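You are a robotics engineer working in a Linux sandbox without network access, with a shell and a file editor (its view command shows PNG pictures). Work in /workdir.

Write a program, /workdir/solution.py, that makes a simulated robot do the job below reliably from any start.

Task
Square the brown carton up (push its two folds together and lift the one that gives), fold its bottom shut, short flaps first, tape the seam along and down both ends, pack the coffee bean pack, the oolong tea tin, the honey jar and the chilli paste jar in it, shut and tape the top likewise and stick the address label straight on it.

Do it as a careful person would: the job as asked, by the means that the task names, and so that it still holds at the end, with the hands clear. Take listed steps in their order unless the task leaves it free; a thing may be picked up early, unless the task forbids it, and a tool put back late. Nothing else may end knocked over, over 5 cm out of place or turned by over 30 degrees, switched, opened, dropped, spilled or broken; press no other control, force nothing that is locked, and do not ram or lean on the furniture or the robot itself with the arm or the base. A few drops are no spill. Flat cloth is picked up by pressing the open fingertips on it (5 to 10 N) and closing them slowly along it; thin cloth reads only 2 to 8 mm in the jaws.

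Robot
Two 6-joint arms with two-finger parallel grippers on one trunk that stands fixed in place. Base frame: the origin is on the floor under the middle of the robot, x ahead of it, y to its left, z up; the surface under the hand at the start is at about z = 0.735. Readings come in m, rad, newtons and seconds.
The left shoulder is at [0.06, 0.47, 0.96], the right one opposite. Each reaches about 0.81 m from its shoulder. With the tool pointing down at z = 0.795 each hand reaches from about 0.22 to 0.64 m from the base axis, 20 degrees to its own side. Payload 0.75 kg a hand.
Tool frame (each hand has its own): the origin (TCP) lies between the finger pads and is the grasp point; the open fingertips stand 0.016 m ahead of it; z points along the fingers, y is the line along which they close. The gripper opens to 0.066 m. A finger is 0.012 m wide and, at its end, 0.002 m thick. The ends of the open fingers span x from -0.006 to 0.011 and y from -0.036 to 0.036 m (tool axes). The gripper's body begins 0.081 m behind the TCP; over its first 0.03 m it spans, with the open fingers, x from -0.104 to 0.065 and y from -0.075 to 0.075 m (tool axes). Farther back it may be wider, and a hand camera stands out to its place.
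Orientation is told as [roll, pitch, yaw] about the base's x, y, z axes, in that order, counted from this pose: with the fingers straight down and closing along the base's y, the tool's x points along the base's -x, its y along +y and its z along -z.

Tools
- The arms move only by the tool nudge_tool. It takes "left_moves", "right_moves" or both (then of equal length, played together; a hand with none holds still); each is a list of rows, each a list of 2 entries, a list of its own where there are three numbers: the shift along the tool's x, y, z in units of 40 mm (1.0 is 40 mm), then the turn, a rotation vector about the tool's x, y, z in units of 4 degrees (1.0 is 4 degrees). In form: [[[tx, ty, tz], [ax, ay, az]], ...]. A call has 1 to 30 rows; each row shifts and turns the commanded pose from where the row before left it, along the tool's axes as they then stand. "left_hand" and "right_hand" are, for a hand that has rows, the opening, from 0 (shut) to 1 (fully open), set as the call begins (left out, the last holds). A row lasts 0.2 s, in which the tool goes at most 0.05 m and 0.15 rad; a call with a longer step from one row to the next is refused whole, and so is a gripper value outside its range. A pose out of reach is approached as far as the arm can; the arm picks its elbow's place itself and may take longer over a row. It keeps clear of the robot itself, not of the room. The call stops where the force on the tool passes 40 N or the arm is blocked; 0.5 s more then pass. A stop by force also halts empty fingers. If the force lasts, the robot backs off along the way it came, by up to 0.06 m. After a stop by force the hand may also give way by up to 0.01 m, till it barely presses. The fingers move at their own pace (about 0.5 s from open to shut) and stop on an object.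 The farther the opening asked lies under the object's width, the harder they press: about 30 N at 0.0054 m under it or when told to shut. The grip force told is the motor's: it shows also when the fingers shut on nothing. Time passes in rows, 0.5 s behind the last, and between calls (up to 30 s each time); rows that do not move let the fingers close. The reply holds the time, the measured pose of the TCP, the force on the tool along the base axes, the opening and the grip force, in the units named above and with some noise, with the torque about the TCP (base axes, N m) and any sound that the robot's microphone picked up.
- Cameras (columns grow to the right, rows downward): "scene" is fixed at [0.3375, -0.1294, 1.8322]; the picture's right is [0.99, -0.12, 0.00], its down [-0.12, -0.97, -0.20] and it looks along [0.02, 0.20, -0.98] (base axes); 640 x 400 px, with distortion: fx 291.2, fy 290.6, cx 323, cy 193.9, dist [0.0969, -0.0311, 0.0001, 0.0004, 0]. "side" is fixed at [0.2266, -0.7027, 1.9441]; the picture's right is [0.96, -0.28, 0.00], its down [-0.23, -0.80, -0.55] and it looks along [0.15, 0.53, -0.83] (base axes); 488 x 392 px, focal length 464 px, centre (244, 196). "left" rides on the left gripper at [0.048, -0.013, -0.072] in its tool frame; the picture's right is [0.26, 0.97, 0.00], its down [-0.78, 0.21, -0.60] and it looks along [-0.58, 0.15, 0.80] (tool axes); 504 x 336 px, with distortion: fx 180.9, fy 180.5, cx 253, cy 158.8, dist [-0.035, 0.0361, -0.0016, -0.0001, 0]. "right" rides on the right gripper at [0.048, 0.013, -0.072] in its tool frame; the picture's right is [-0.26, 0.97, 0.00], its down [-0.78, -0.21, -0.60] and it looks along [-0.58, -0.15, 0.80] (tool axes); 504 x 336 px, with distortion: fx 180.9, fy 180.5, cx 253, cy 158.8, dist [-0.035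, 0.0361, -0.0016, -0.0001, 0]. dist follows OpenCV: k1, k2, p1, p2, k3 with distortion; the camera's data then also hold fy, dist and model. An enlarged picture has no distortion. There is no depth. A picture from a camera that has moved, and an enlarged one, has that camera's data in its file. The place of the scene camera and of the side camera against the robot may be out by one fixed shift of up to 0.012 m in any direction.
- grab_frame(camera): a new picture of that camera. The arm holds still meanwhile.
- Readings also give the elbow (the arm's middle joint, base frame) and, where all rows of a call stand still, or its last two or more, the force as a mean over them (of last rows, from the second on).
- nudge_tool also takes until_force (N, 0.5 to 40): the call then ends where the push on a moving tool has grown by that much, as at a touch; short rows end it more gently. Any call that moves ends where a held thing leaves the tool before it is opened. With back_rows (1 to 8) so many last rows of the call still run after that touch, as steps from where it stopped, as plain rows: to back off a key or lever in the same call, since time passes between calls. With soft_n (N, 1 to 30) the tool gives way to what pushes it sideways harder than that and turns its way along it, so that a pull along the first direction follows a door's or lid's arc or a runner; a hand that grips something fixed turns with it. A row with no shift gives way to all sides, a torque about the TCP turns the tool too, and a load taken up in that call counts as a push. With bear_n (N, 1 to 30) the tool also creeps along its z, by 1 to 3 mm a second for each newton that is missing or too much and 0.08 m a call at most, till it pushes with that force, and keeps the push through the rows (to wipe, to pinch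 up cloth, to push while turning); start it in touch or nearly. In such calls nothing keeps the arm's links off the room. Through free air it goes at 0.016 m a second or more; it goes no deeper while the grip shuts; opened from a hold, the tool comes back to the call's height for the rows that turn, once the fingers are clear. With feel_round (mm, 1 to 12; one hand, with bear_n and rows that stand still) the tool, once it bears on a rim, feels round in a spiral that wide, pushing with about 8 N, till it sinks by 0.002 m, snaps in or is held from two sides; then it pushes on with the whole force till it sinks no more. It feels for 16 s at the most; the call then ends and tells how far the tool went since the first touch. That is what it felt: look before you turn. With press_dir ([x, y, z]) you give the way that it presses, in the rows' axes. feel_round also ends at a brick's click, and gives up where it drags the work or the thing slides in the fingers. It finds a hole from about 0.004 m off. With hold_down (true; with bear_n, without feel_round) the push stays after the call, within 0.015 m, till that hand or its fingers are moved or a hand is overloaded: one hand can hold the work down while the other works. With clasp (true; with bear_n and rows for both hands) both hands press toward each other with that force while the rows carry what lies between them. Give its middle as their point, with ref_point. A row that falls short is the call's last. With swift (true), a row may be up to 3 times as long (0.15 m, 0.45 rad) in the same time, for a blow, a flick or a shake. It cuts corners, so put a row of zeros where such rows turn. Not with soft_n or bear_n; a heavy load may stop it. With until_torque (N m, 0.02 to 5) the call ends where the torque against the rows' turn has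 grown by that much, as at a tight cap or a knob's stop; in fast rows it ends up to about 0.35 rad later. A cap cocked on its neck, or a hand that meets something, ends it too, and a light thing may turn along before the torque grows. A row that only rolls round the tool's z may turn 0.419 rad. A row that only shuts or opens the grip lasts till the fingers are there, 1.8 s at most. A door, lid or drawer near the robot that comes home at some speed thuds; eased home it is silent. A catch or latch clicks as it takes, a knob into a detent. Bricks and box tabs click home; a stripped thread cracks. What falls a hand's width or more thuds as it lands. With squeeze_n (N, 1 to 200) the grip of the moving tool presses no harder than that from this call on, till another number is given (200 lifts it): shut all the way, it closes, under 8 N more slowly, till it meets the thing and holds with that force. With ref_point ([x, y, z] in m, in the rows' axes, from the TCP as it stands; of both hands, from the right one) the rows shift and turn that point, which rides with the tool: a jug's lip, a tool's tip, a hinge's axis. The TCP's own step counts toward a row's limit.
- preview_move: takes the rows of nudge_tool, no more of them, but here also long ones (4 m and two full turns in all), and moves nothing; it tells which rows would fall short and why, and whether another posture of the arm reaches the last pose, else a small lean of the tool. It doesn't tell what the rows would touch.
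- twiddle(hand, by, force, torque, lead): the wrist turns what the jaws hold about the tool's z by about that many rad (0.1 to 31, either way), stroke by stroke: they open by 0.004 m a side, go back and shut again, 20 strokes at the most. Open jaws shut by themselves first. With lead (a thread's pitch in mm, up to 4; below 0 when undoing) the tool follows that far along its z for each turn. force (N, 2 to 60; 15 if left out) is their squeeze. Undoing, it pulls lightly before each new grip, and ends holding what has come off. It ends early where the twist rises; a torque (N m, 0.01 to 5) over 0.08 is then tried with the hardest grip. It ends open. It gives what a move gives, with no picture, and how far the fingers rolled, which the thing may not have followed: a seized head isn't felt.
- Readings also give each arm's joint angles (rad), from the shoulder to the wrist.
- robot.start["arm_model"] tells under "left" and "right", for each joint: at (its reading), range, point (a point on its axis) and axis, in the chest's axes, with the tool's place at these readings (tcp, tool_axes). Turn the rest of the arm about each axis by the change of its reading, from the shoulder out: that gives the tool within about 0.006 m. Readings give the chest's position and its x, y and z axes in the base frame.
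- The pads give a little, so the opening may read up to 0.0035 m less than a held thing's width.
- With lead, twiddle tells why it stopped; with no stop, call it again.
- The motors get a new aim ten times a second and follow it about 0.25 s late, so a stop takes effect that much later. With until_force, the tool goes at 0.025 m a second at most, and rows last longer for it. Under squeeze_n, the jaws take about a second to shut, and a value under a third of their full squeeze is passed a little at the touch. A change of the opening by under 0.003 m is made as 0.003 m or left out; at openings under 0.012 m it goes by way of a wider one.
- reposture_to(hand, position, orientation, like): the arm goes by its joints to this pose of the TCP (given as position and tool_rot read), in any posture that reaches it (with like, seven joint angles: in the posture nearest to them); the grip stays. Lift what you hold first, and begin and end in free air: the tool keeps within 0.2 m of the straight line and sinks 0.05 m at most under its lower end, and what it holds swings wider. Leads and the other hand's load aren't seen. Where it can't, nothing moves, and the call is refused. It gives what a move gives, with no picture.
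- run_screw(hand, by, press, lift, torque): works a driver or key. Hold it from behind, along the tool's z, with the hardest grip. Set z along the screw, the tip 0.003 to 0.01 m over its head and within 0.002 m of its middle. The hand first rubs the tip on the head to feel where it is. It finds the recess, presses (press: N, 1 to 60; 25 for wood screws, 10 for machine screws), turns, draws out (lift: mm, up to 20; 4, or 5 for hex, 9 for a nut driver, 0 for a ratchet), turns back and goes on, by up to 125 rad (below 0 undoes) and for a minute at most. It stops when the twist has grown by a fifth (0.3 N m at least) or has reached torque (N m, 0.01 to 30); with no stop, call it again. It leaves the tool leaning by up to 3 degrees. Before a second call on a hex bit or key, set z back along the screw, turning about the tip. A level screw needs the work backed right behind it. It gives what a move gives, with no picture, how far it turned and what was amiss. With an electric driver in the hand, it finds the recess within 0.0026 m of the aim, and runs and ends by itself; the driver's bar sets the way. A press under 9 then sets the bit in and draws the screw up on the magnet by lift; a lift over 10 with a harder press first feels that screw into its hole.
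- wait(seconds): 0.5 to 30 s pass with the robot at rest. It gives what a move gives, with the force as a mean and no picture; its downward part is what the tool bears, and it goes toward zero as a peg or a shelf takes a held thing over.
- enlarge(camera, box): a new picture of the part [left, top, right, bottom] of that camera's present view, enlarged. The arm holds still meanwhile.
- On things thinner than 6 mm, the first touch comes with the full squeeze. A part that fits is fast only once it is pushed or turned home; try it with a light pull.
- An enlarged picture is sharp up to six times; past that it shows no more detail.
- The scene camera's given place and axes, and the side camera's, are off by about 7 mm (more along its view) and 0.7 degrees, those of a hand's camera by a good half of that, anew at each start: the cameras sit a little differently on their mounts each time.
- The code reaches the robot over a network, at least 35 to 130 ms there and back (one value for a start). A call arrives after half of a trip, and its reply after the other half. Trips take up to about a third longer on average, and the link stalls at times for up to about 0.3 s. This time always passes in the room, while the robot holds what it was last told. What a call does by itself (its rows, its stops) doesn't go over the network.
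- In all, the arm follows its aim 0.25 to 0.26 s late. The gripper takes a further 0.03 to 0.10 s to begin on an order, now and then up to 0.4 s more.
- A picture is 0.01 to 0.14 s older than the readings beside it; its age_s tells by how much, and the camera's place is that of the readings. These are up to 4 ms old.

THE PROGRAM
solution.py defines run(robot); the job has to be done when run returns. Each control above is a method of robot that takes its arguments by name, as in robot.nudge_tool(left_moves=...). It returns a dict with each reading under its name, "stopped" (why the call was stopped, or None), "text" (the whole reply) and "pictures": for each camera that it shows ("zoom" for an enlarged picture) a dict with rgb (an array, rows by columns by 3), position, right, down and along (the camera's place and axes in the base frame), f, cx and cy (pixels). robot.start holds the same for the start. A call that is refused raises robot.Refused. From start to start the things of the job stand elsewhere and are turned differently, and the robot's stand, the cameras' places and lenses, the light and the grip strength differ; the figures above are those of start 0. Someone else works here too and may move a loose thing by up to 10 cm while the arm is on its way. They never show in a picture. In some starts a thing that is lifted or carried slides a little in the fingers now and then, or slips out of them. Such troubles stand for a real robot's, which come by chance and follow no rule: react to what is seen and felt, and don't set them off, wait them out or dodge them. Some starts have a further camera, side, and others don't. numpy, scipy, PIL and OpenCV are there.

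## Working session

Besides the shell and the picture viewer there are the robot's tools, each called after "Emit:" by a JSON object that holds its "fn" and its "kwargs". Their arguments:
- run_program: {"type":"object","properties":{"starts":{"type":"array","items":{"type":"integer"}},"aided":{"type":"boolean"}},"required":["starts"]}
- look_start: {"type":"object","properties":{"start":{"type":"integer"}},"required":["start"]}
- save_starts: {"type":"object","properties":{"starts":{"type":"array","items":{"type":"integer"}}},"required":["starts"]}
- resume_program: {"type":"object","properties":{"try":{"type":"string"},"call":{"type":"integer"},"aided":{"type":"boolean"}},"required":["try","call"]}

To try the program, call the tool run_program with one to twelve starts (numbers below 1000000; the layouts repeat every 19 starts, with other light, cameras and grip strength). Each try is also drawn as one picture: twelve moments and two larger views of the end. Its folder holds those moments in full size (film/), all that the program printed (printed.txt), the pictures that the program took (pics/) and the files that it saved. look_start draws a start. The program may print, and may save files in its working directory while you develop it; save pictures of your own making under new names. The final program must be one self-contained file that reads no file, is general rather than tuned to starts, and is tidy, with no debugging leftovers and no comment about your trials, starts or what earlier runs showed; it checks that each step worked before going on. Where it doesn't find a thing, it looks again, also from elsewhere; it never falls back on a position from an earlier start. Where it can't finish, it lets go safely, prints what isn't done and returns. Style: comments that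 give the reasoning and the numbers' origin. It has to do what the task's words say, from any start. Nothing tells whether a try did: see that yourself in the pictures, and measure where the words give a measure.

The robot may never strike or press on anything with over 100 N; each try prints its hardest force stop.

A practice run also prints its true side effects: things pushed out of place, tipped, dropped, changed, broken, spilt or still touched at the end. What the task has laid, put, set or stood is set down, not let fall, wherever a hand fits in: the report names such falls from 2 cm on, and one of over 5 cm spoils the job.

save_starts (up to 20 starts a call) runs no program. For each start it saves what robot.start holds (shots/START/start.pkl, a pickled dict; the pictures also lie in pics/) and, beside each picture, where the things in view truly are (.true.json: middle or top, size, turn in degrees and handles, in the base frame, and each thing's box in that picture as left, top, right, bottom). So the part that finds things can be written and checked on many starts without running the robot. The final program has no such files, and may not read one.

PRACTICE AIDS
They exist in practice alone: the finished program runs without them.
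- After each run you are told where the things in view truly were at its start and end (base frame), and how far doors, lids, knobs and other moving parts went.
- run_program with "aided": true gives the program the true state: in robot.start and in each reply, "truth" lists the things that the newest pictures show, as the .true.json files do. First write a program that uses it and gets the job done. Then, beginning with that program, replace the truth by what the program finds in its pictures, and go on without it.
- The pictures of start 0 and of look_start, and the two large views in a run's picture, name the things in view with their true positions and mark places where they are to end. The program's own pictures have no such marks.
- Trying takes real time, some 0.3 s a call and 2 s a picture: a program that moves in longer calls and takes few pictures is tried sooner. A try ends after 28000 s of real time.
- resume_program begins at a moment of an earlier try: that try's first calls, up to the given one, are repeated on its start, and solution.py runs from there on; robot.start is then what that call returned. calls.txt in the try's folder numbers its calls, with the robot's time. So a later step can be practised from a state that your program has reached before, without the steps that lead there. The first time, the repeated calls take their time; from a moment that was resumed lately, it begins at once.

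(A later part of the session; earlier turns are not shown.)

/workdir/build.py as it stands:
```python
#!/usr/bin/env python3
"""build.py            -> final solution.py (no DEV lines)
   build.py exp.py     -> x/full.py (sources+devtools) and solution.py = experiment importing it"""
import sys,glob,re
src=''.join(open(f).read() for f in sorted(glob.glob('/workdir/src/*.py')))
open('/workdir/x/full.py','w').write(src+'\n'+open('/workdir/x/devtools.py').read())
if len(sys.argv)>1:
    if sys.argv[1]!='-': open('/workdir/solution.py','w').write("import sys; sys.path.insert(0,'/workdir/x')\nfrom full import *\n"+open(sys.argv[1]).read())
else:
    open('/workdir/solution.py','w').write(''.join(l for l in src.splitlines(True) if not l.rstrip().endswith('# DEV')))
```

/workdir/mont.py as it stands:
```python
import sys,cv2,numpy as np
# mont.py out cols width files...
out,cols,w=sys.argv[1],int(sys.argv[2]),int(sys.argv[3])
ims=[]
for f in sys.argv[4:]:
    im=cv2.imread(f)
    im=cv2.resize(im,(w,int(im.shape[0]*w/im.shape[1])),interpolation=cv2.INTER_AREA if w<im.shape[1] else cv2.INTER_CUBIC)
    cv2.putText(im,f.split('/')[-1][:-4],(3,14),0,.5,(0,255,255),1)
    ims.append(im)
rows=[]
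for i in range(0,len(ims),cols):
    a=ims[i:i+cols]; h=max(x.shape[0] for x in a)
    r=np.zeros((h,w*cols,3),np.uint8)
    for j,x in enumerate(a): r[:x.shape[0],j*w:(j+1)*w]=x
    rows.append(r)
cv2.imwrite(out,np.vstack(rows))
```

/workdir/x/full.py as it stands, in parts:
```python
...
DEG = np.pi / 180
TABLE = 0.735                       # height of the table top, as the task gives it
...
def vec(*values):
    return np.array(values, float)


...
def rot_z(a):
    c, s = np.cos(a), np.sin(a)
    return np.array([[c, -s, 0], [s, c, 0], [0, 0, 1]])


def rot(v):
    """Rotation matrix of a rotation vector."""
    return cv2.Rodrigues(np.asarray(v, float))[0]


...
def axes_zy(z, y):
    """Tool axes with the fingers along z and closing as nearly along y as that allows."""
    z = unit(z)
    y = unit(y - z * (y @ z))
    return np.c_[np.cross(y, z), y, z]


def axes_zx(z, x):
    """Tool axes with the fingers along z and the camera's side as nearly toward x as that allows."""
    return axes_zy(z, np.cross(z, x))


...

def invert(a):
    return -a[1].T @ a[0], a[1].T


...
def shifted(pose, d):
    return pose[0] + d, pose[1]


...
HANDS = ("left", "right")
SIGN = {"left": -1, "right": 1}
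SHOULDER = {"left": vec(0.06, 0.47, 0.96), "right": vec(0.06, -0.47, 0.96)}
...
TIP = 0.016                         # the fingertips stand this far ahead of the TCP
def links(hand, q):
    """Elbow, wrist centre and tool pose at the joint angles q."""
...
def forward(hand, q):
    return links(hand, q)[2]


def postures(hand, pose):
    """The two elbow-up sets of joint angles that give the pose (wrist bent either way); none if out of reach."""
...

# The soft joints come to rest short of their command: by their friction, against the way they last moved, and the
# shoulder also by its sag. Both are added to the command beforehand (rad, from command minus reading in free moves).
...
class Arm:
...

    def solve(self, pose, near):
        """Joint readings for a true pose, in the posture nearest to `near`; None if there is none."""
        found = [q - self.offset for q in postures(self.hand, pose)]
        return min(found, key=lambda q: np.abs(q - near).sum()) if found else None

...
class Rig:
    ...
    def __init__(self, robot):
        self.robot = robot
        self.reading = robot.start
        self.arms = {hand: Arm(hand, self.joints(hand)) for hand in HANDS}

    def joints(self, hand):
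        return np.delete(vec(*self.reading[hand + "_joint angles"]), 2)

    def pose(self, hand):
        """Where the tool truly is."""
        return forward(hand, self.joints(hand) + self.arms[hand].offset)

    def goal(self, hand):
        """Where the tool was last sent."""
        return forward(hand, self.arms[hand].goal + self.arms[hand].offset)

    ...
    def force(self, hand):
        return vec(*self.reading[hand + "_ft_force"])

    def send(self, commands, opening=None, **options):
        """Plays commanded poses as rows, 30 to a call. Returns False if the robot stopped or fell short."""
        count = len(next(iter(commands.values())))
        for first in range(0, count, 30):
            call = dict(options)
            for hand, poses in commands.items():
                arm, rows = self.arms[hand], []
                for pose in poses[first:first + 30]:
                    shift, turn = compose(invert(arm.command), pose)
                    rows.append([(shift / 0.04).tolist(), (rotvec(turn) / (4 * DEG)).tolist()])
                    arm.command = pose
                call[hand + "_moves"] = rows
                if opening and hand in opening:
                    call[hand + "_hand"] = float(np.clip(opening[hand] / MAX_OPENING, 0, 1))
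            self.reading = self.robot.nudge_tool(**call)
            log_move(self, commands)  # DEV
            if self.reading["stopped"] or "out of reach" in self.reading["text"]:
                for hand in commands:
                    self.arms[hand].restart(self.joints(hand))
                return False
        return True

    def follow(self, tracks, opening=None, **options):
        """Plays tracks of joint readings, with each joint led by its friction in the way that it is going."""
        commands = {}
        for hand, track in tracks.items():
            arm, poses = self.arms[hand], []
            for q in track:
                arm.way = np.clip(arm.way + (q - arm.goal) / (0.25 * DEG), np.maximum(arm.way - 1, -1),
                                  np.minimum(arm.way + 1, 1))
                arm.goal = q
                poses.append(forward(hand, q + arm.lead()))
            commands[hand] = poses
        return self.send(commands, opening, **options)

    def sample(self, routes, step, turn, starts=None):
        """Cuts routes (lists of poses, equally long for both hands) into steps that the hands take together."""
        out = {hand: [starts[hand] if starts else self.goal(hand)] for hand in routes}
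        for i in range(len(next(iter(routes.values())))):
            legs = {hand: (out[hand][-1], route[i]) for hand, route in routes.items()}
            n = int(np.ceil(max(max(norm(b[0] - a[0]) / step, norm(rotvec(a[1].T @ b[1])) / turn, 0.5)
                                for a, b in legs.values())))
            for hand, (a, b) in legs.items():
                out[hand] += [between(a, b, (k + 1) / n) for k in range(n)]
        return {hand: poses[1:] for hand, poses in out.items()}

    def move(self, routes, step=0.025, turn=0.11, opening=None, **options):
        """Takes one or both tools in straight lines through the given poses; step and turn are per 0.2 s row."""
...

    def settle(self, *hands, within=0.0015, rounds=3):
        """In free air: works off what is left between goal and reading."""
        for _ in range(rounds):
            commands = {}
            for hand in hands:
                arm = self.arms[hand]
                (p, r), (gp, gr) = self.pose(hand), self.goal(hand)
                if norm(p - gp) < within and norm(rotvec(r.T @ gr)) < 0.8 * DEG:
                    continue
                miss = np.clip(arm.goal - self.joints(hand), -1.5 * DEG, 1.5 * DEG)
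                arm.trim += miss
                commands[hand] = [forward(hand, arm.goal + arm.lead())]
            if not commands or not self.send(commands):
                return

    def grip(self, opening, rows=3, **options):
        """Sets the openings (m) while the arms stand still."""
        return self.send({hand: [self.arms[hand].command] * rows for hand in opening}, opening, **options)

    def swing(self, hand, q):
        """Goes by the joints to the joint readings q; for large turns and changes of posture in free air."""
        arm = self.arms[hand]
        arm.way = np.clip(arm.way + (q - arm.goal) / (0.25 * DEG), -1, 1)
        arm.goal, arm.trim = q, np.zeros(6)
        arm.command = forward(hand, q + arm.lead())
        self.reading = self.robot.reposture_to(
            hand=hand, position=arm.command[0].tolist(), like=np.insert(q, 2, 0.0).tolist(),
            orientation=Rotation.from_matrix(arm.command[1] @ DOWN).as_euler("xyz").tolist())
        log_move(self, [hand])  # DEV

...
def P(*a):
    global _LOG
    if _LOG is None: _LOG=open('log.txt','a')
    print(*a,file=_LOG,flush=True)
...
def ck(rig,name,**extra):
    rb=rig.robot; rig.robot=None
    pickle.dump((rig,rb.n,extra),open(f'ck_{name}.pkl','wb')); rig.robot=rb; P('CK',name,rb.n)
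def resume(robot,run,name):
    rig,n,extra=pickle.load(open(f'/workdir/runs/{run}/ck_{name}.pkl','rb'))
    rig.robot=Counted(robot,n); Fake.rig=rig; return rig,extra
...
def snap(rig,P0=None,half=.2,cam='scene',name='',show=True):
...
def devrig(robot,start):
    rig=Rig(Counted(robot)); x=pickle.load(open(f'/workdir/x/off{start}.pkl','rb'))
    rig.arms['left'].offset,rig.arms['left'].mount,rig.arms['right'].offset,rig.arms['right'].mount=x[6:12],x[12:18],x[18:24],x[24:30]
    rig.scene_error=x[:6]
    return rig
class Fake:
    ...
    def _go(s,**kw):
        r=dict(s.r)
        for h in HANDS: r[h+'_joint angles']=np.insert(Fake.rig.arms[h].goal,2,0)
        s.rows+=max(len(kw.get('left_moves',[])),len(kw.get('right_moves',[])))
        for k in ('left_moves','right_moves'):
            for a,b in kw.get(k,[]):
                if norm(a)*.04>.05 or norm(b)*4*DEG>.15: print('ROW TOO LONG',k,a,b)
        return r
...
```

```bash
cd /workdir; python3 - <<'EOF'
s=open('src/b_rig.py').read()
a=s.index("# The soft joints"); b=s.index("    def solve(self, pose, near):")
s=s[:a]+'''# The soft joints come to rest short of their command: by their friction, against the way they last moved, and by
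# their sag. Both are added to the command beforehand. The figures are command minus reading in free moves; at the
# shoulder they grow with the lever (m) on which the arm's weight hangs.
FRICTION = vec(0.15, 0.5, 0.4, 0.1, 0.2, 0.1) * DEG
SAG = vec(0, 0, 0.2, 0, 0, 0) * DEG
FRICTION_PER_LEVER = vec(0, 1.4, 0, 0, 0, 0) * DEG
SAG_PER_LEVER = vec(0, 2.2, 0, 0, 0, 0) * DEG
MAX_OPENING = 0.066


class Arm:
    """What is known of one arm. True joint angles are the readings plus `offset`."""

    def __init__(self, hand, reading):
        self.hand = hand
        self.offset = np.zeros(6)
        self.mount = np.zeros(6)        # shift and turn of the hand camera on its mount, in tool axes
        self.trim = np.zeros((6, 2))    # for each joint: the bias and the friction that it shows beyond the figures
        self.doubt = np.tile(np.diag([0.4 * DEG, 0.15 * DEG]) ** 2, (6, 1, 1))     # and their covariance
        self.restart(reading)

    def restart(self, reading):
        """At the start and after a stop the robot's commanded pose is the measured one."""
        self.goal = reading             # the joint readings that are aimed at
        self.command = forward(self.hand, reading)      # copy of the robot's commanded pose, from which its rows count
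        self.way = np.zeros(6)          # -1..1 for each joint: the side of its friction that it leans on
        self.doubt[:, 0, 0] += (0.3 * DEG) ** 2

    def aim(self, q):
        """Makes q the goal and returns the pose to command for it."""
        self.way = np.clip(self.way + np.clip((q - self.goal) / (0.06 * DEG), -1, 1), -1, 1)
        self.doubt[:, 0, 0] += (0.07 * DEG) ** 2 * np.abs(q - self.goal).max() / DEG / 3
        self.goal = q
        elbow, wrist, (tcp, _) = links(self.hand, q)
        lever = (0.5 * elbow + 0.5 * wrist + 0.25 * tcp - 1.25 * SHOULDER[self.hand]) @ rot_z(SIGN[self.hand] * q[0])[:, 0]
        friction = FRICTION + FRICTION_PER_LEVER * lever + self.trim[:, 1]
        return forward(self.hand, q + friction * self.way - SAG - SAG_PER_LEVER * lever + self.trim[:, 0])

    def learn(self, reading, before):
        """A Kalman step on the trim, from the joints that were sliding in a free move or fell short of their goal."""
        for j, miss in enumerate(np.clip(self.goal - reading, -1.5 * DEG, 1.5 * DEG)):
            way = self.way[j]
            if abs(way) == 1 and (miss * way > 0 or (reading[j] - before[j]) * way > 0.2 * DEG):
                seen = self.doubt[j] @ vec(1, way)
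                gain = seen / (seen @ vec(1, way) + (0.12 * DEG) ** 2)
                self.trim[j] += gain * miss
                self.doubt[j] += np.diag([(0.08 * DEG) ** 2, 0]) - np.outer(gain, seen)

'''+s[b:]
s=s.replace('''        self.arms = {hand: Arm(hand, self.joints(hand)) for hand in HANDS}

    def joints(self, hand):
        return np.delete(vec(*self.reading[hand + "_joint angles"]), 2)
''','''        self.arms = {hand: Arm(hand, self.joints(hand)) for hand in HANDS}
        self.before = {hand: self.joints(hand) for hand in HANDS}      # the joints before the last call

    def joints(self, hand):
        """The joint readings, made to agree with the TCP's position, which is read five times as finely."""
        q = np.delete(vec(*self.reading[hand + "_joint angles"]), 2)
        near = [p for p in postures(hand, (vec(*self.reading[hand + "_position"]), forward(hand, q)[1]))
                if np.abs(p - q).max() < 2 * DEG]
        return near[0] if near else q
''')
s=s.replace('''            self.reading = self.robot.nudge_tool(**call)
''','''            self.before.update({hand: self.joints(hand) for hand in commands})
            self.reading = self.robot.nudge_tool(**call)
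''')
a=s.index("    def follow("); b=s.index("    def sample(")
s=s[:a]+'''    def follow(self, tracks, opening=None, **options):
        """Plays tracks of joint readings."""
        return self.send({hand: [self.arms[hand].aim(q) for q in track] for hand, track in tracks.items()},
                         opening, **options)

'''+s[b:]
a=s.index("    def settle("); b=s.index("    def grip(")
s=s[:a]+'''    def settle(self, *hands, point=vec(0, 0, TIP), within=0.0015, rounds=4):
        """In free air: learns from what is left between goal and reading, and works it off at that point of the tool."""
        for left in range(rounds, -1, -1):
            tracks = {}
            for hand in hands:
                arm, q = self.arms[hand], self.joints(hand)
                arm.learn(q, self.before[hand])
                self.before[hand] = q
                if left and np.any(np.abs(place(self.pose(hand), point) - place(self.goal(hand), point)) > within):
                    miss = arm.goal - q
                    arm.way = np.where(np.abs(miss) > 0.07 * DEG, np.sign(miss), 0.5 * arm.way)
                    tracks[hand] = [arm.goal] * 2
            if not tracks or not self.follow(tracks):
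                return
            hands = tuple(tracks)

'''+s[b:]
a=s.index("        arm.way = np.clip(arm.way + (q - arm.goal) / (0.25 * DEG), -1, 1)"); b=s.index("        self.reading = self.robot.reposture_to(")
s=s[:a]+'''        arm.way = np.sign(q - arm.goal)
        arm.command = arm.aim(q)
        self.before[hand] = self.joints(hand)
'''+s[b:]
open('src/b_rig.py','w').write(s)
s=open('src/a_math.py').read()
s=s.replace('''def invert(a):''','''def place(pose, point):
    """Where a point that is given in a pose's frame lies."""
    return pose[0] + pose[1] @ point


def posed(axes, point, at):
    """The pose with these axes that has its own `point` at the place `at`."""
    return at - axes @ point, axes


def invert(a):''')
open('src/a_math.py','w').write(s)
s=open('x/devtools.py').read()
s=s.replace("r[h+'_joint angles']=np.insert(Fake.rig.arms[h].goal,2,0)","r[h+'_joint angles']=np.insert(Fake.rig.arms[h].goal,2,0); r[h+'_position']=forward(h,Fake.rig.arms[h].goal)[0]")
open('x/devtools.py','w').write(s)
EOF
cat > e1.py <<'EOF'
import full
def run(robot):
    rig=devrig(robot,7)
    c=rig.robot.truth['brown carton'];e1=rot_z(c['yaw']*DEG)@X; e2=np.cross(Z,e1); O=vec(*c['centre'][:2],TABLE)-e1*.11
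    M=O+e1*.18+Z*.05
    CL=vec(-.005,.033,TIP); CR=vec(0,-.033,TIP)
    def RR(p,t):
        return posed(axes_zx(-Z*np.cos(t*DEG)-e1*np.sin(t*DEG),-e2),CR,p)
    def RL(p,t=28,psi=45,lean=0):
        n=rot_z(-psi*DEG)@e1
        return posed(rot(-e2*lean*DEG)@axes_zy(-Z*np.cos(t*DEG)+n*np.sin(t*DEG),-n),CL,p)
    def tips():
        a=place(rig.pose('left'),CL)-O;b=place(rig.pose('right'),CR)-O
        return np.round([a@e1*1e3,a[2]*1e3,b@e1*1e3,b[2]*1e3],1),rig.force('left'),rig.force('right')
    def show(tag):
        T=rig.robot.truth;c=T['brown carton'];P('  ',tag,*tips(),T['left wall']['now'],c['foot_top_z'],round((vec(*c['centre'])-O)@e1-.11,3),c['yaw'],rig.reading['stopped'])
        return T['left wall']['now']
    for h,p in (('left',RL(O-e1*.012+Z*.1)),('right',RR(O+e1*.38+Z*.1,15))):
        rig.swing(h,rig.arms[h].solve(p,rig.arms[h].goal)); rig.settle(h)
    rig.move({'left':RL(O-e1*.012+Z*.02),'right':RR(O+e1*.376+Z*.02,15)}); rig.settle(*HANDS)
    rig.move({'left':RL(O-e1*.01-Z*.002),'right':RR(O+e1*.375-Z*.003,15)},step=.005); show('touch')
    z0=place(rig.pose('right'),CR)[2]-TABLE
    rig.move({'right':RR(O+e1*.373+Z*(z0+.0082),15)},step=.005); rig.settle('right',point=CR,within=vec(.002,.0015,.0007),rounds=8)
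    show('down'); ck(rig,'down',O=O,e1=e1)
    full.log_move=lambda *a:None
    def at(th,s,dl,dr,tl=(),tr=15,lz=-.001):
        return RL(O+e1*(s+dl)+Z*lz,*tl),RR(O+e1*(s+.22)+Z*.0035+(e1*np.cos(th*DEG)+Z*np.sin(th*DEG))*(.15-dr),tr)
    rig.move({'left':at(2,.003,.012,0)[0]},step=.004); show('push')
    for a in ((2,.003,.012,.008),(7,.003,.013,.012),(12,0.003,.013,.013),(20,0.003,.011,.011),(30,.02,.01,.01,(28,65,5)),(45,.05,.008,.008,(25,85,18),20),(60,.08,.006,.007,(20,90,25),25),(70,.08,.004,.007,(15,90,32),30)):
        l,r=at(*a); rig.move({'left':l,'right':r},step=.006); th=show(a[:4])
        if a[0]==45: snap(rig,M); snap(rig,M,cam='side')
        if a[0]==20 and th<8 and not os.environ.get('DRY'): return
    snap(rig,M,cam='side'); ck(rig,'open',O=O,e1=e1)
    rig.move({'left':[RL(O+e1*.06+Z*.01,15,90,32),RL(O+e1*.03+Z*.14,15,90,40)]}); show('left away')
    for th in (80,90,100,90,80,100,115,100,85,115,130,110,90,75):
        rig.move({'right':at(th,.08,0,.006,(),30)[1]},step=.008); show(th)
    p=rig.goal('right'); rig.move({'right':shifted(p,e1*.03+Z*.05)}); show('off'); rig.robot.wait(seconds=3); snap(rig,M,cam='side')
    ck(rig,'end',O=O,e1=e1)
EOF
./build.py e1.py; ./dry 7 12 | grep -E "FAIL|ok|Err|LONG"
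```

```text
dry ok, rows 136
```

Emit:
{"fn": "run_program", "kwargs": {"starts": [7], "aided": true}}

```text
start 7: the program ran to its end; ended at 55 s after 39 calls; force stops 1, the hardest at 45 N; side effects: none; picture: runs/018_start7/film.png
truly, at the start (base frame, m): brown carton middle [0.361, 0.13, 0.737], turned -91.0 degrees; coffee bean pack middle [0.369, 0.528, 0.779], turned -28.0 degrees; brown carton inside top [0.316, 0.131, 0.813], turned -91.0 degrees; oolong tea tin middle [0.449, 0.486, 0.776], turned -28.0 degrees; honey jar middle [0.327, 0.449, 0.771], turned -28.0 degrees; chilli paste jar middle [0.406, 0.406, 0.765], turned -28.0 degrees; address label middle [0.394, -0.356, 0.81], turned -90.0 degrees; label feeder middle [0.42, -0.356, 0.772], turned -90.0 degrees; red tape gun middle [0.419, -0.195, 0.764], turned 4.0 degrees; flat produce tray middle [0.388, 0.467, 0.742], turned -28.0 degrees; brown carton left bottom flap middle [0.276, 0.166, 0.743], turned to 0.0 degrees (shut 90.0, open 0.0); brown carton left wall middle [0.361, 0.165, 0.743], turned to 2.0 degrees (shut 90.0, open 0.0); brown carton front bottom flap middle [0.272, 0.131, 0.737], turned to 0.0 degrees (shut 90.0, open 0.0)
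truly, at the end (base frame, m): brown carton middle [0.337, 0.124, 0.737], turned -83.0 degrees; coffee bean pack middle [0.369, 0.528, 0.779], turned -28.0 degrees; brown carton inside top [0.292, 0.119, 0.814], turned -83.0 degrees; oolong tea tin middle [0.449, 0.486, 0.776], turned -28.0 degrees; honey jar middle [0.327, 0.449, 0.771], turned -28.0 degrees; chilli paste jar middle [0.406, 0.406, 0.765], turned -28.0 degrees; address label middle [0.394, -0.356, 0.81], turned -90.0 degrees; brown carton left wall middle [0.332, 0.167, 0.772], turned to 25.1 degrees (shut 90.0, open 0.0); brown carton left top flap middle [0.416, 0.176, 0.772], turned to 0.2 degrees (shut 90.0, open 0.0); brown carton left bottom flap middle [0.247, 0.157, 0.772], turned to 0.3 degrees (shut 90.0, open 0.0); brown carton back wall middle [0.352, -0.011, 0.804], turned to 154.9 degrees (shut 90.0, open 0.0); brown carton back bottom flap middle [0.264, -0.021, 0.804], turned to -0.5 degrees (shut 90.0, open 0.0); brown carton right wall middle [0.357, -0.054, 0.769], turned to 25.1 degrees (shut 90.0, open 0.0); brown carton front top flap middle [0.425, 0.134, 0.737], turned to -0.1 degrees (shut 90.0, open 0.0); brown carton right bottom flap middle [0.273, -0.063, 0.769], turned to 1.2 degrees (shut 90.0, open 0.0); brown carton front bottom flap middle [0.248, 0.114, 0.737], turned to 0.4 degrees (shut 90.0, open 0.0)
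truly, parts that move: brown carton left bottom flap turns from 90 (shut) to 0 (open) degrees: 0 at the start, 0 to 0.3 on the way, 0.3 at the end; brown carton left wall turns from 90 (shut) to 0 (open) degrees: 2 at the start, 2 to 77.1 on the way, 25.1 at the end; brown carton front bottom flap turns from 90 (shut) to 0 (open) degrees: 0 at the start, 0 to 0.6 on the way, 0.4 at the end; brown carton left top flap turns from 90 (shut) to 0 (open) degrees: 0 at the start, 0 to 0.2 on the way, 0.2 at the end; brown carton front top flap turns from 90 (shut) to 0 (open) degrees: 0 at the start, -0.1 to 0 on the way, -0.1 at the end; brown carton back wall turns from 90 (shut) to 0 (open) degrees: 178 at the start, 102.9 to 178 on the way, 154.9 at the end; brown carton back bottom flap turns from 90 (shut) to 0 (open) degrees: 0 at the start, -0.5 to 0 on the way, -0.5 at the end; brown carton right wall turns from 90 (shut) to 0 (open) degrees: 2 at the start, 2 to 77.1 on the way, 25.1 at the end
```

```bash
cd /workdir; C=140 ./L
```

```text
/workdir/runs/018_start7
#1 t=1.6 l [0.344 0.241 0.865] e[-1  1 -2] r[ 0.5  0.5 -0.1] F[0.7 0.4 1.7] w0.0659 0.1 q[ 0.44  0.32  1.91  0.52  1.18 -0.62]
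#2 t=2.6 l [0.344 0.241 0.865] e[ 0  0 -2] r[-0.   0.1 -0.1] F[ 2.3 -2.5 -1.3] w0.0659 0.0 q[ 0.44  0.32  1.91  0.52  1.17 -0.63]
#3 t=3.5 l [0.344 0.241 0.865] e[0 0 0] r[-0.1  0.1 -0.2] F[ 0.3 -0.5 -2.2] w0.0659 0.1 q[ 0.44  0.32  1.91  0.52  1.18 -0.63]
#4 t=5.2 r [ 0.357 -0.112  0.859] e[-2 -3 -5] r[-0.9  0.6  0.3] F[0.6 0.2 1.5] w0.0659 0.0 q[0.82 0.41 1.74 0.18 0.9  0.65]
#5 t=6.2 r [ 0.357 -0.112  0.859] e[0 2 1] r[ 0.6 -0.3 -0.4] F[ 3.1  3.9 -1.2] w0.0659 0.1 q[0.82 0.4  1.74 0.19 0.88 0.65]
#6 t=7.1 r [ 0.357 -0.112  0.859] e[0 0 1] r[ 0.2 -0.3  0. ] F[-2.  -2.6 -0.2] w0.0659 0.2 q[0.82 0.4  1.74 0.18 0.89 0.65]
#7 t=8.5 l [0.344 0.241 0.785] e[1 0 1] r[-0.  -0.1 -0. ] F[-0.1  1.2  0.5] w0.0659 0.0 q[ 0.44  0.5   1.95  0.59  0.99 -0.75]
#7 t=8.5 r [ 0.357 -0.108  0.779] e[-1  0  0] r[-0.2 -0.1 -0.2] F[-0.1  0.   1.3] w0.0659 0.1 q[0.83 0.57 1.78 0.24 0.69 0.58]
#8 t=10.1 l [0.344 0.239 0.763] e[1 0 3] r[-0.1 -0.2  0.3] F[-4.2  7.4 10.1] w0.0655 0.0 q[ 0.44  0.56  1.95  0.61  0.94 -0.78]
#8 t=10.1 r [ 0.357 -0.107  0.756] e[0 2 4] r[0.1 0.5 0.1] F[-4.8 -7.4 10.1] w0.0659 0.0 q[0.83 0.62 1.76 0.27 0.67 0.55]
   touch [-10.4   0.7 372.8   0.7] [-4.2  7.4 10.1] [-4.8 -7.4 10.1] 2.0 [0.735, 0.738] 0.0 -91.0 None
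#9 t=11.2 r [ 0.357 -0.105  0.768] e[0 1 0] r[0.  0.5 0.1] F[-0.1  0.3 -3.9] w0.0659 0.0 q[0.83 0.61 1.75 0.26 0.69 0.56]
   down [-10.5   0.6 371.7   8.9] [-4.4  7.3 11.8] [-0.1  0.3 -3.9] 2.0 [0.735, 0.738] 0.0 -91.0 None
CK down 9
   push [  4.5   0.7 373.7   9.2] [-4.2 15.7 14.8] [ 2.  -2.  -1.6] 2.0 [0.735, 0.738] 0.007 -91.0 None
   (2, 0.003, 0.012, 0.008) [  4.8   0.6 374.2   8.3] [-3.3 15.3 14.1] [ -7.2 -17.   10.2] 2.0 [0.735, 0.739] 0.007 -91.0 None
   (7, 0.003, 0.013, 0.012) [  4.9   0.6 373.5  12.4] [-5.7 16.6 15.3] [ -1.  -13.   -2.9] 3.8 [0.735, 0.739] 0.007 -90.0 None
   (12, 0.003, 0.013, 0.013) [  4.9   0.6 372.5  23.2] [-5.  18.2 16.5] [ -0.7 -14.1  -1.5] 7.9 [0.735, 0.739] 0.007 -90.0 None
   (20, 0.003, 0.011, 0.011) [  4.8   0.5 367.7  44.6] [0.3 9.  4.2] [ -1.5 -15.2  -0.5] 16.3 [0.735, 0.739] 0.007 -90.0 None
   (30, 0.02, 0.01, 0.01) [ 14.7   1.5 367.6  71.1] [-4.6 17.3 18. ] [ 2.5 -3.9 -1.3] 27.2 [0.735, 0.739] 0.017 -90.0 None
   (45, 0.05, 0.008, 0.008) [ 22.4   2.5 372.1  88. ] [ 0.6 -0.9  6.6] [-1.9 -4.1  1.1] 27.2 [0.736, 0.749] 0.025 -91.0 stopped in row 5 (le
   ANG s00_ bbf=0 bw=153 fbf=0 lbf=0 ltf=0 lw=27 rbf=-0 rtf=0 rw=27 [([0.365, 0.105, 0.742], -91.0, 2)]
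   ANG s01_ bbf=0 btf=0 bw=153 fbf=0 lbf=0 ltf=0 lw=27 rbf=-0 rw=27 [([0.365, 0.105, 0.742], -91.0, 2)]
   (60, 0.08, 0.006, 0.007) [ 69.5   6.1 368.8 131.1] [ 3.3 19.  20.9] [2.5 0.2 0.4] 59.2 [0.735, 0.744] 0.074 -93.0 None
   (70, 0.08, 0.004, 0.007) [ 80.4   7.9 345.  147.2] [4.5 4.8 1.2] [-1.7 -5.1  0.5] 74.3 [0.735, 0.745] 0.084 -92.0 None
   ANG s02_ bbf=0 btf=0 bw=106 fbf=1 lbf=0 ltf=0 lw=74 rbf=-0 rw=74 [([0.367, 0.046, 0.74], -92.0, 2)]
CK open 21
   left away [ 28.8 145.9 343.4 147.5] [ 2.8 -0.4 -2.3] [-0.8 -4.  -0.1] 64.8 [0.775, 0.886] 0.02 -94.0 None
   80 [ 27.8 146.1 321.4 150. ] [ 1.7  1.5 -3. ] [-2.5 -5.3  0.2] 77.1 [0.76, 0.886] 0.015 -96.0 None
   90 [ 27.9 146.5 293.  155. ] [ 3.1  0.  -2.2] [-1.6 -2.9 -0.1] 25.1 [0.735, 0.739] 0.006 -83.0 None
   100 [ 27.8 146.4 269.1 153.1] [ 1.8 -0.6 -2.2] [-3.6 -3.3 -1. ] 25.1 [0.735, 0.739] 0.006 -83.0 None
   90 [ 27.9 146.7 293.3 154.8] [ 1.8 -1.1 -1.8] [ 3.1  4.1 -1.3] 25.1 [0.735, 0.739] 0.006 -83.0 None
   80 [ 27.9 146.9 318.1 151.8] [ 1.2  0.  -2. ] [3.3 2.9 0.1] 25.1 [0.735, 0.739] 0.006 -83.0 None
   100 [ 27.8 147.2 270.  153.1] [ 2.7 -0.4 -1. ] [-3.7 -3.6 -1.6] 25.1 [0.735, 0.739] 0.006 -83.0 None
   115 [ 27.9 147.5 232.7 141.6] [ 1.5 -1.2 -2.5] [-3.5 -3.6  0.4] 25.1 [0.735, 0.739] 0.006 -83.0 None
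   100 [ 27.9 147.7 268.7 152.1] [ 1.4 -1.5 -2. ] [ 3.2  3.4 -0.7] 25.1 [0.735, 0.739] 0.006 -83.0 None
   85 [ 28.1 148.  306.1 152.2] [ 1.  -0.9 -0.8] [ 3.2  3.1 -0.3] 25.1 [0.735, 0.739] 0.006 -83.0 None
   115 [ 28.2 148.3 233.7 142.7] [ 1.5 -0.4 -1.7] [-2.5 -4.2  0.1] 25.1 [0.735, 0.739] 0.006 -83.0 None
   130 [ 28.3 148.4 201.8 122.3] [ 1.3 -1.1 -2. ] [-2.9 -4.9 -0.2] 25.1 [0.735, 0.739] 0.006 -83.0 None
   110 [ 28.3 148.6 244.9 145.2] [ 1.  -0.8 -0.9] [ 3.3  4.8 -0.8] 25.1 [0.735, 0.739] 0.006 -83.0 None
   90 [ 28.4 148.9 293.4 153.6] [ 0.7 -0.2 -1.4] [ 3.5  4.3 -1.2] 25.1 [0.735, 0.739] 0.006 -83.0 None
   75 [ 28.4 149.1 331.5 148.7] [ 0.9 -0.6 -1.9] [ 3.1  3.3 -0.8] 25.1 [0.735, 0.739] 0.006 -83.0 None
   off [ 28.4 149.2 361.9 198. ] [ 0.9 -0.3 -1.6] [ 2.5  2.4 -0.9] 25.1 [0.735, 0.739] 0.006 -83.0 None
   ANG s03_ bbf=-0 bw=155 fbf=0 ftf=-0 lbf=0 ltf=0 lw=25 rbf=1 rw=25 [([0.337, 0.124, 0.737], -83.0, 0)]
CK end 39
```

View /workdir/v/m.png

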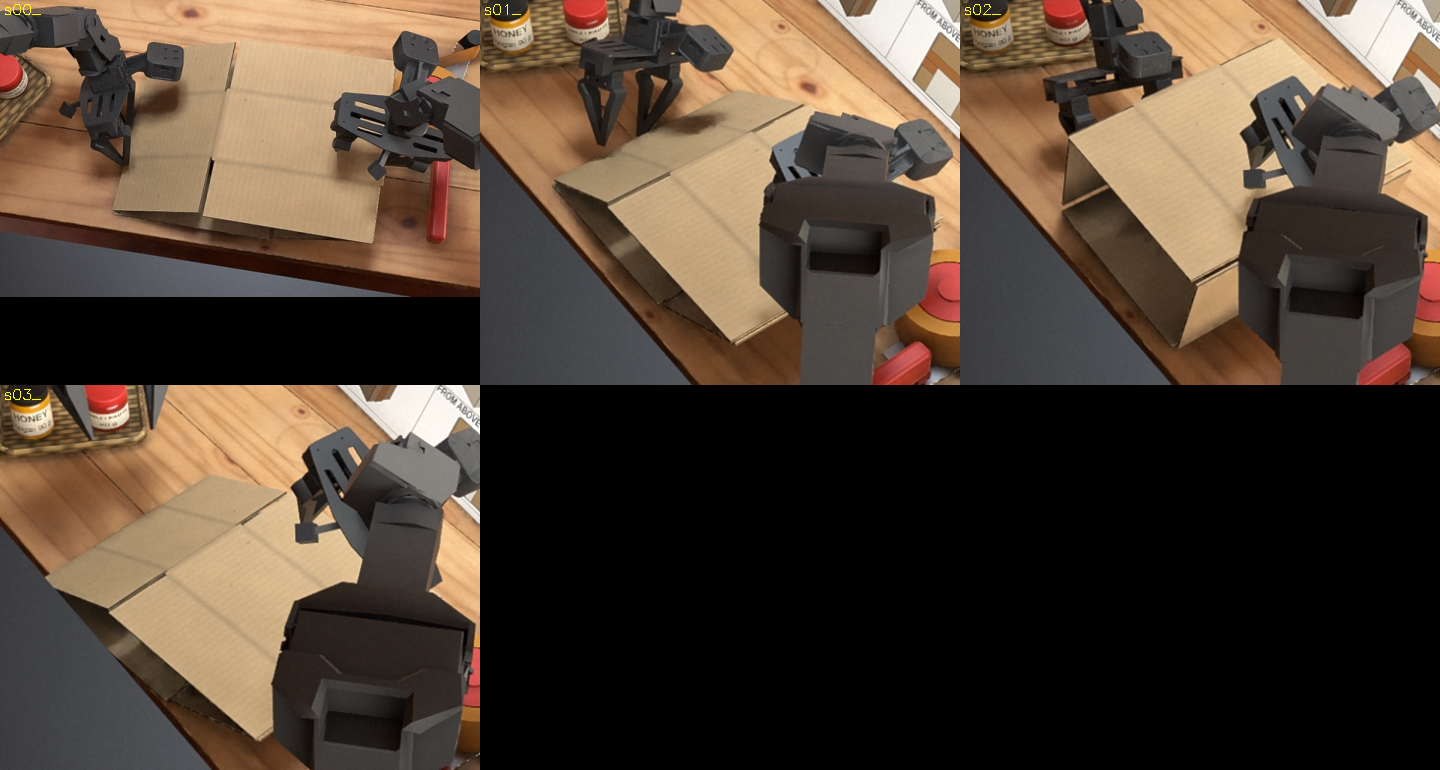

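```bash
cd /workdir; cp e1.py x/e_square.py; python3 - <<'EOF'
s=open('e1.py').read()
s=s.replace("""    rig=devrig(robot,7)
    c=rig.robot.truth['brown carton'];e1=rot_z(c['yaw']*DEG)@X; e2=np.cross(Z,e1); O=vec(*c['centre'][:2],TABLE)-e1*.11
""","""    rig,k=resume(robot,'018_start7','open');O,e1=k['O'],k['e1']; e2=np.cross(Z,e1)
""")
a=s.index("    for h,p in (('left'"); b=s.index("    full.log_move=")
s=s[:a]+s[b:]
a=s.index("    rig.move({'left':at(2,.003")
s=s[:a]+'''    def R(th): rig.move({'right':at(th,.085,0,.004,(),30)[1]},step=.008); return show(th)
    snap(rig,M)
    rig.move({'left':RL(O+e1*.085+Z*.011,3,90,42)},step=.005); show('lean')
    for top in (75,90,100,110):
        th=top; a=R(th)
        if top>95: snap(rig,M,cam='side')
        while th>25:
            th-=12; b=R(th)
            if abs(b-a)<2: break
            a=b
    ck(rig,'end',O=O,e1=e1)
'''
open('e1.py','w').write(s)
EOF
./build.py e1.py; ./dry 7 12 | grep -E "FAIL|ok|Err|LONG"
```

```text
dry ok, rows 44
```

Emit:
{"fn": "resume_program", "kwargs": {"try": "018_start7", "call": 21, "aided": true}}

```text
start 7: the program ran to its end; ended at 79 s after 34 calls; force stops 1, the hardest at 45 N; side effects: pc carton back is still touched; pc gun is still touched; picture: runs/019_start7/film.png
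truly, at the start (base frame, m): brown carton middle [0.361, 0.13, 0.737], turned -91.0 degrees; coffee bean pack middle [0.369, 0.528, 0.779], turned -28.0 degrees; brown carton inside top [0.316, 0.131, 0.813], turned -91.0 degrees; oolong tea tin middle [0.449, 0.486, 0.776], turned -28.0 degrees; honey jar middle [0.327, 0.449, 0.771], turned -28.0 degrees; chilli paste jar middle [0.406, 0.406, 0.765], turned -28.0 degrees; address label middle [0.394, -0.356, 0.81], turned -90.0 degrees; label feeder middle [0.42, -0.356, 0.772], turned -90.0 degrees; red tape gun middle [0.419, -0.195, 0.764], turned 4.0 degrees; flat produce tray middle [0.388, 0.467, 0.742], turned -28.0 degrees; brown carton left bottom flap middle [0.276, 0.166, 0.743], turned to 0.0 degrees (shut 90.0, open 0.0); brown carton left wall middle [0.361, 0.165, 0.743], turned to 2.0 degrees (shut 90.0, open 0.0); brown carton front bottom flap middle [0.272, 0.131, 0.737], turned to 0.0 degrees (shut 90.0, open 0.0)
truly, at the end (base frame, m): brown carton middle [0.362, 0.057, 0.74], turned -89.0 degrees; coffee bean pack middle [0.369, 0.528, 0.779], turned -28.0 degrees; brown carton inside top [0.314, 0.057, 0.815], turned -89.0 degrees; oolong tea tin middle [0.449, 0.486, 0.776], turned -28.0 degrees; honey jar middle [0.327, 0.449, 0.771], turned -28.0 degrees; chilli paste jar middle [0.406, 0.406, 0.765], turned -28.0 degrees; address label middle [0.394, -0.356, 0.81], turned -90.0 degrees; brown carton left wall middle [0.36, 0.101, 0.778], turned to 27.3 degrees (shut 90.0, open 0.0); brown carton right wall middle [0.362, -0.121, 0.775], turned to 27.3 degrees (shut 90.0, open 0.0); brown carton left bottom flap middle [0.275, 0.1, 0.775], turned to 0.3 degrees (shut 90.0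, open 0.0); brown carton right bottom flap middle [0.277, -0.121, 0.772], turned to 1.0 degrees (shut 90.0, open 0.0); brown carton back wall middle [0.36, -0.076, 0.813], turned to 152.7 degrees (shut 90.0, open 0.0); red tape gun middle [0.419, -0.204, 0.764], turned -3.0 degrees; brown carton right top flap middle [0.447, -0.119, 0.779], turned to 1.4 degrees (shut 90.0, open 0.0); brown carton back bottom flap middle [0.271, -0.077, 0.81], turned to -1.1 degrees (shut 90.0, open 0.0); brown carton front bottom flap middle [0.273, 0.056, 0.737], turned to 1.3 degrees (shut 90.0, open 0.0)
truly, parts that move: brown carton left bottom flap turns from 90 (shut) to 0 (open) degrees: 0 at the start, -1.2 to 1.4 on the way, 0.3 at the end; brown carton left wall turns from 90 (shut) to 0 (open) degrees: 2 at the start, 2 to 113 on the way, 27.3 at the end; brown carton front bottom flap turns from 90 (shut) to 0 (open) degrees: 0 at the start, 0 to 3.3 on the way, 1.3 at the end; brown carton left top flap turns from 90 (shut) to 0 (open) degrees: 0 at the start, 0 to 0 on the way, 0 at the end; brown carton front top flap turns from 90 (shut) to 0 (open) degrees: 0 at the start, 0 to 0 on the way, 0 at the end; brown carton back wall turns from 90 (shut) to 0 (open) degrees: 178 at the start, 67 to 178 on the way, 152.7 at the end; brown carton back bottom flap turns from 90 (shut) to 0 (open) degrees: 0 at the start, -1.3 to 0 on the way, -1.1 at the end; brown carton right wall turns from 90 (shut) to 0 (open) degrees: 2 at the start, 2 to 113 on the way, 27.3 at the end
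```

```bash
cd /workdir; C=140 ./L
```

```text
/workdir/runs/019_start7
   ANG s00_ bbf=0 btf=0 bw=106 fbf=1 lbf=0 ltf=0 lw=74 rbf=-0 rw=74 [([0.367, 0.046, 0.74], -92.0, 2)]
   lean [ 81.8  14.9 343.3 148.1] [ 2.6  0.9 -4.7] [-2.6 -3.6  1.1] 76.7 [0.735, 0.751] 0.084 -90.0 None
   75 [ 82.1  16.1 338.4 150.4] [ 3.   0.1 -4.9] [-2.2 -4.3 -0.1] 78.8 [0.736, 0.752] 0.084 -91.0 None
   63 [ 82.2  16.3 364.6 139.5] [ 1.5 -0.3 -2.9] [ 2.   1.6 -0.3] 68.1 [0.735, 0.751] 0.084 -91.0 None
   51 [ 82.3  16.4 390.9 123.5] [ 1.6  1.2 -3.4] [ 3.1 -0.2  0.2] 56.0 [0.735, 0.75] 0.084 -91.0 None
   39 [ 82.3  16.6 413.3 102.5] [ 1.4  2.2 -2.3] [ 0.3 -3.3  5.5] 44.0 [0.735, 0.75] 0.084 -91.0 None
   27 [ 80.5  16.2 430.2  78.2] [ 0.7  6.8 -2.2] [-0.5 -5.3  8.3] 30.2 [0.736, 0.754] 0.081 -90.0 None
   15 [ 82.1  16.4 438.6  46.5] [ 1.2 -0.4 -1.5] [ 1.  -1.1  1.9] 24.9 [0.74, 0.754] 0.083 -89.0 None
   90 [ 80.1  16.9 305.3 154.8] [ 0.9  5.3 -3.3] [-2.  -9.5  0.3] 84.6 [0.747, 0.771] 0.083 -90.0 None
   78 [ 81.3  17.1 330.5 152. ] [ 1.3  0.9 -2. ] [ 3.7  2.  -0.3] 72.2 [0.743, 0.775] 0.084 -93.0 None
   66 [ 81.9  17.3 358.6 141.1] [ 0.3  0.  -2.5] [ 2.8  1.6 -1.1] 57.6 [0.742, 0.775] 0.084 -92.0 None
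   54 [ 82.5  17.9 386.2 126.4] [ 1.1  0.3 -1.3] [ 0.8  1.2 -2.4] 47.6 [0.735, 0.757] 0.083 -90.0 None
   42 [ 82.8  18.2 406.9 107.9] [ 0.1 -0.4 -1.8] [0.5 0.9 1.9] 32.3 [0.735, 0.739] 0.078 -90.0 None
   30 [ 83.   18.4 423.8  83.1] [ 0.7  0.8 -1.1] [0.1 1.2 3.2] 29.8 [0.735, 0.741] 0.076 -89.0 None
   18 [ 83.1  18.6 436.8  53.5] [ 1.  -0.1 -1.6] [-0.2  0.6  1.6] 29.7 [0.735, 0.741] 0.076 -89.0 None
   100 [ 81.3  21.2 275.9 154.4] [-0.4  2.  -1.5] [-2.3 -5.6  0.2] 95.4 [0.735, 0.78] 0.09 -92.0 None
   ANG s01_ bbf=-1 bw=84 fbf=1 lbf=-1 ltf=0 lw=96 rbf=1 rtf=1 rw=96 [([0.365, 0.04, 0.758], -92.0, 11)]
   88 [ 82.8  21.6 304.6 155.6] [-0.2  1.1 -1.7] [3.2 1.9 0. ] 80.1 [0.735, 0.778] 0.088 -92.0 None
   76 [ 83.2  21.9 334.2 150.9] [-0.4 -0.9 -1.4] [ 2.5  2.5 -1.6] 62.0 [0.735, 0.779] 0.083 -92.0 None
   64 [ 83.4  21.9 363.3 140.9] [ 0.5 -0.4  0.3] [ 3.1  3.4 -1.7] 56.1 [0.735, 0.76] 0.081 -92.0 None
   52 [ 83.6  22.1 388.2 122.8] [ 1.  -0.3 -0.1] [ 3.2  2.4 -0.8] 51.6 [0.735, 0.738] 0.079 -92.0 None
   40 [ 83.8  22.2 410.  102.7] [-0.6 -0.3 -0.9] [ 0.6 -0.4  1.2] 39.9 [0.735, 0.738] 0.078 -92.0 None
   28 [ 84.   22.3 427.2  76.8] [-0.2 -0.1 -1.3] [ 1.2 -0.4  1.6] 34.9 [0.735, 0.738] 0.078 -92.0 None
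   16 [ 84.3  22.6 438.3  49.8] [ 1.3  0.5 -0.8] [ 1.1 -0.4  2.7] 29.5 [0.736, 0.742] 0.075 -91.0 None
   110 [ 82.3  27.3 254.6 145.7] [-0.7  6.1  0.7] [ -3.2 -10.6  -0.8] 113.0 [0.735, 0.742] 0.099 -93.0 None
   ANG s02_ bbf=-1 btf=-1 bw=67 fbf=1 lbf=1 ltf=0 lw=113 rbf=1 rw=113 [([0.367, 0.031, 0.739], -93.0, 1)]
   98 [ 84.1  27.5 279.2 153.7] [-1.8  1.4  1.6] [ 3.   3.8 -0.6] 101.7 [0.735, 0.741] 0.095 -93.0 None
   86 [ 84.3  27.6 309.6 154.4] [-1.3  0.9  0.9] [3.3 3.3 0.2] 88.7 [0.735, 0.739] 0.09 -93.0 None
   74 [ 84.6  27.7 339.3 149.8] [-0.5  1.7  0.6] [ 3.8  2.9 -0.8] 76.7 [0.735, 0.738] 0.089 -93.0 None
   62 [ 85.   27.9 366.9 139.8] [-0.3  0.6  0. ] [3.3 2.8 0.6] 65.3 [0.735, 0.738] 0.088 -93.0 None
   50 [ 85.2  27.9 392.2 121.6] [-0.7  1.2  1.1] [ 3.   2.6 -0.9] 51.9 [0.735, 0.738] 0.083 -93.0 None
   38 [ 85.3  27.9 412.4  99.5] [-0.4  1.2  1.1] [0.  0.4 1.8] 39.4 [0.735, 0.739] 0.081 -93.0 None
   26 [ 85.4  27.9 429.5  72.6] [-0.5  0.6  1.6] [0.2 0.2 0.8] 33.8 [0.735, 0.738] 0.078 -92.0 None
   14 [ 85.5  27.9 438.5  45.8] [-0.5 -0.1  1.6] [0.5 0.4 2.4] 27.4 [0.736, 0.744] 0.073 -89.0 None
CK end 55
```

```bash
cd /workdir
python3 mont.py v/m.png 2 760 shots/3/pics/000_scene.png shots/12/pics/000_scene.png $(ls shots/*/pics/000_side.png | sed -n '2p;5p'); ls runs/00[2-5]*/ runs/00[2-5]*/pics | head -80 | tr '\n' ' '
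```

```text
runs/002_start7/: calls.txt film film.png pics printed.txt solution.py  runs/002_start7/pics: 000_left.json 000_left.png 000_right.json 000_right.png 000_scene.json 000_scene.png 000_side.json 000_side.png 001_zoom.json 001_zoom.png 002_zoom.json 002_zoom.png 003_zoom.json 003_zoom.png 004_zoom.json 004_zoom.png 005_zoom.json 005_zoom.png 006_zoom.json 006_zoom.png 007_zoom.json 007_zoom.png 008_zoom.json 008_zoom.png 009_zoom.json 009_zoom.png 010_zoom.json 010_zoom.png  runs/003_start7/: calls.txt film film.png pics printed.txt solution.py  runs/003_start7/pics: 000_left.json 000_left.png 000_right.json 000_right.png 000_scene.json 000_scene.png 000_side.json 000_side.png 031_right.json 031_right.png  runs/004_start7/: calls.txt film film.png log.txt pics printed.txt solution.py w0.json w0.png w1.json w1.png w2.json w2.png w3.json w3.png w4.json w4.png w5.json w5.png w6.json w6.png 
```

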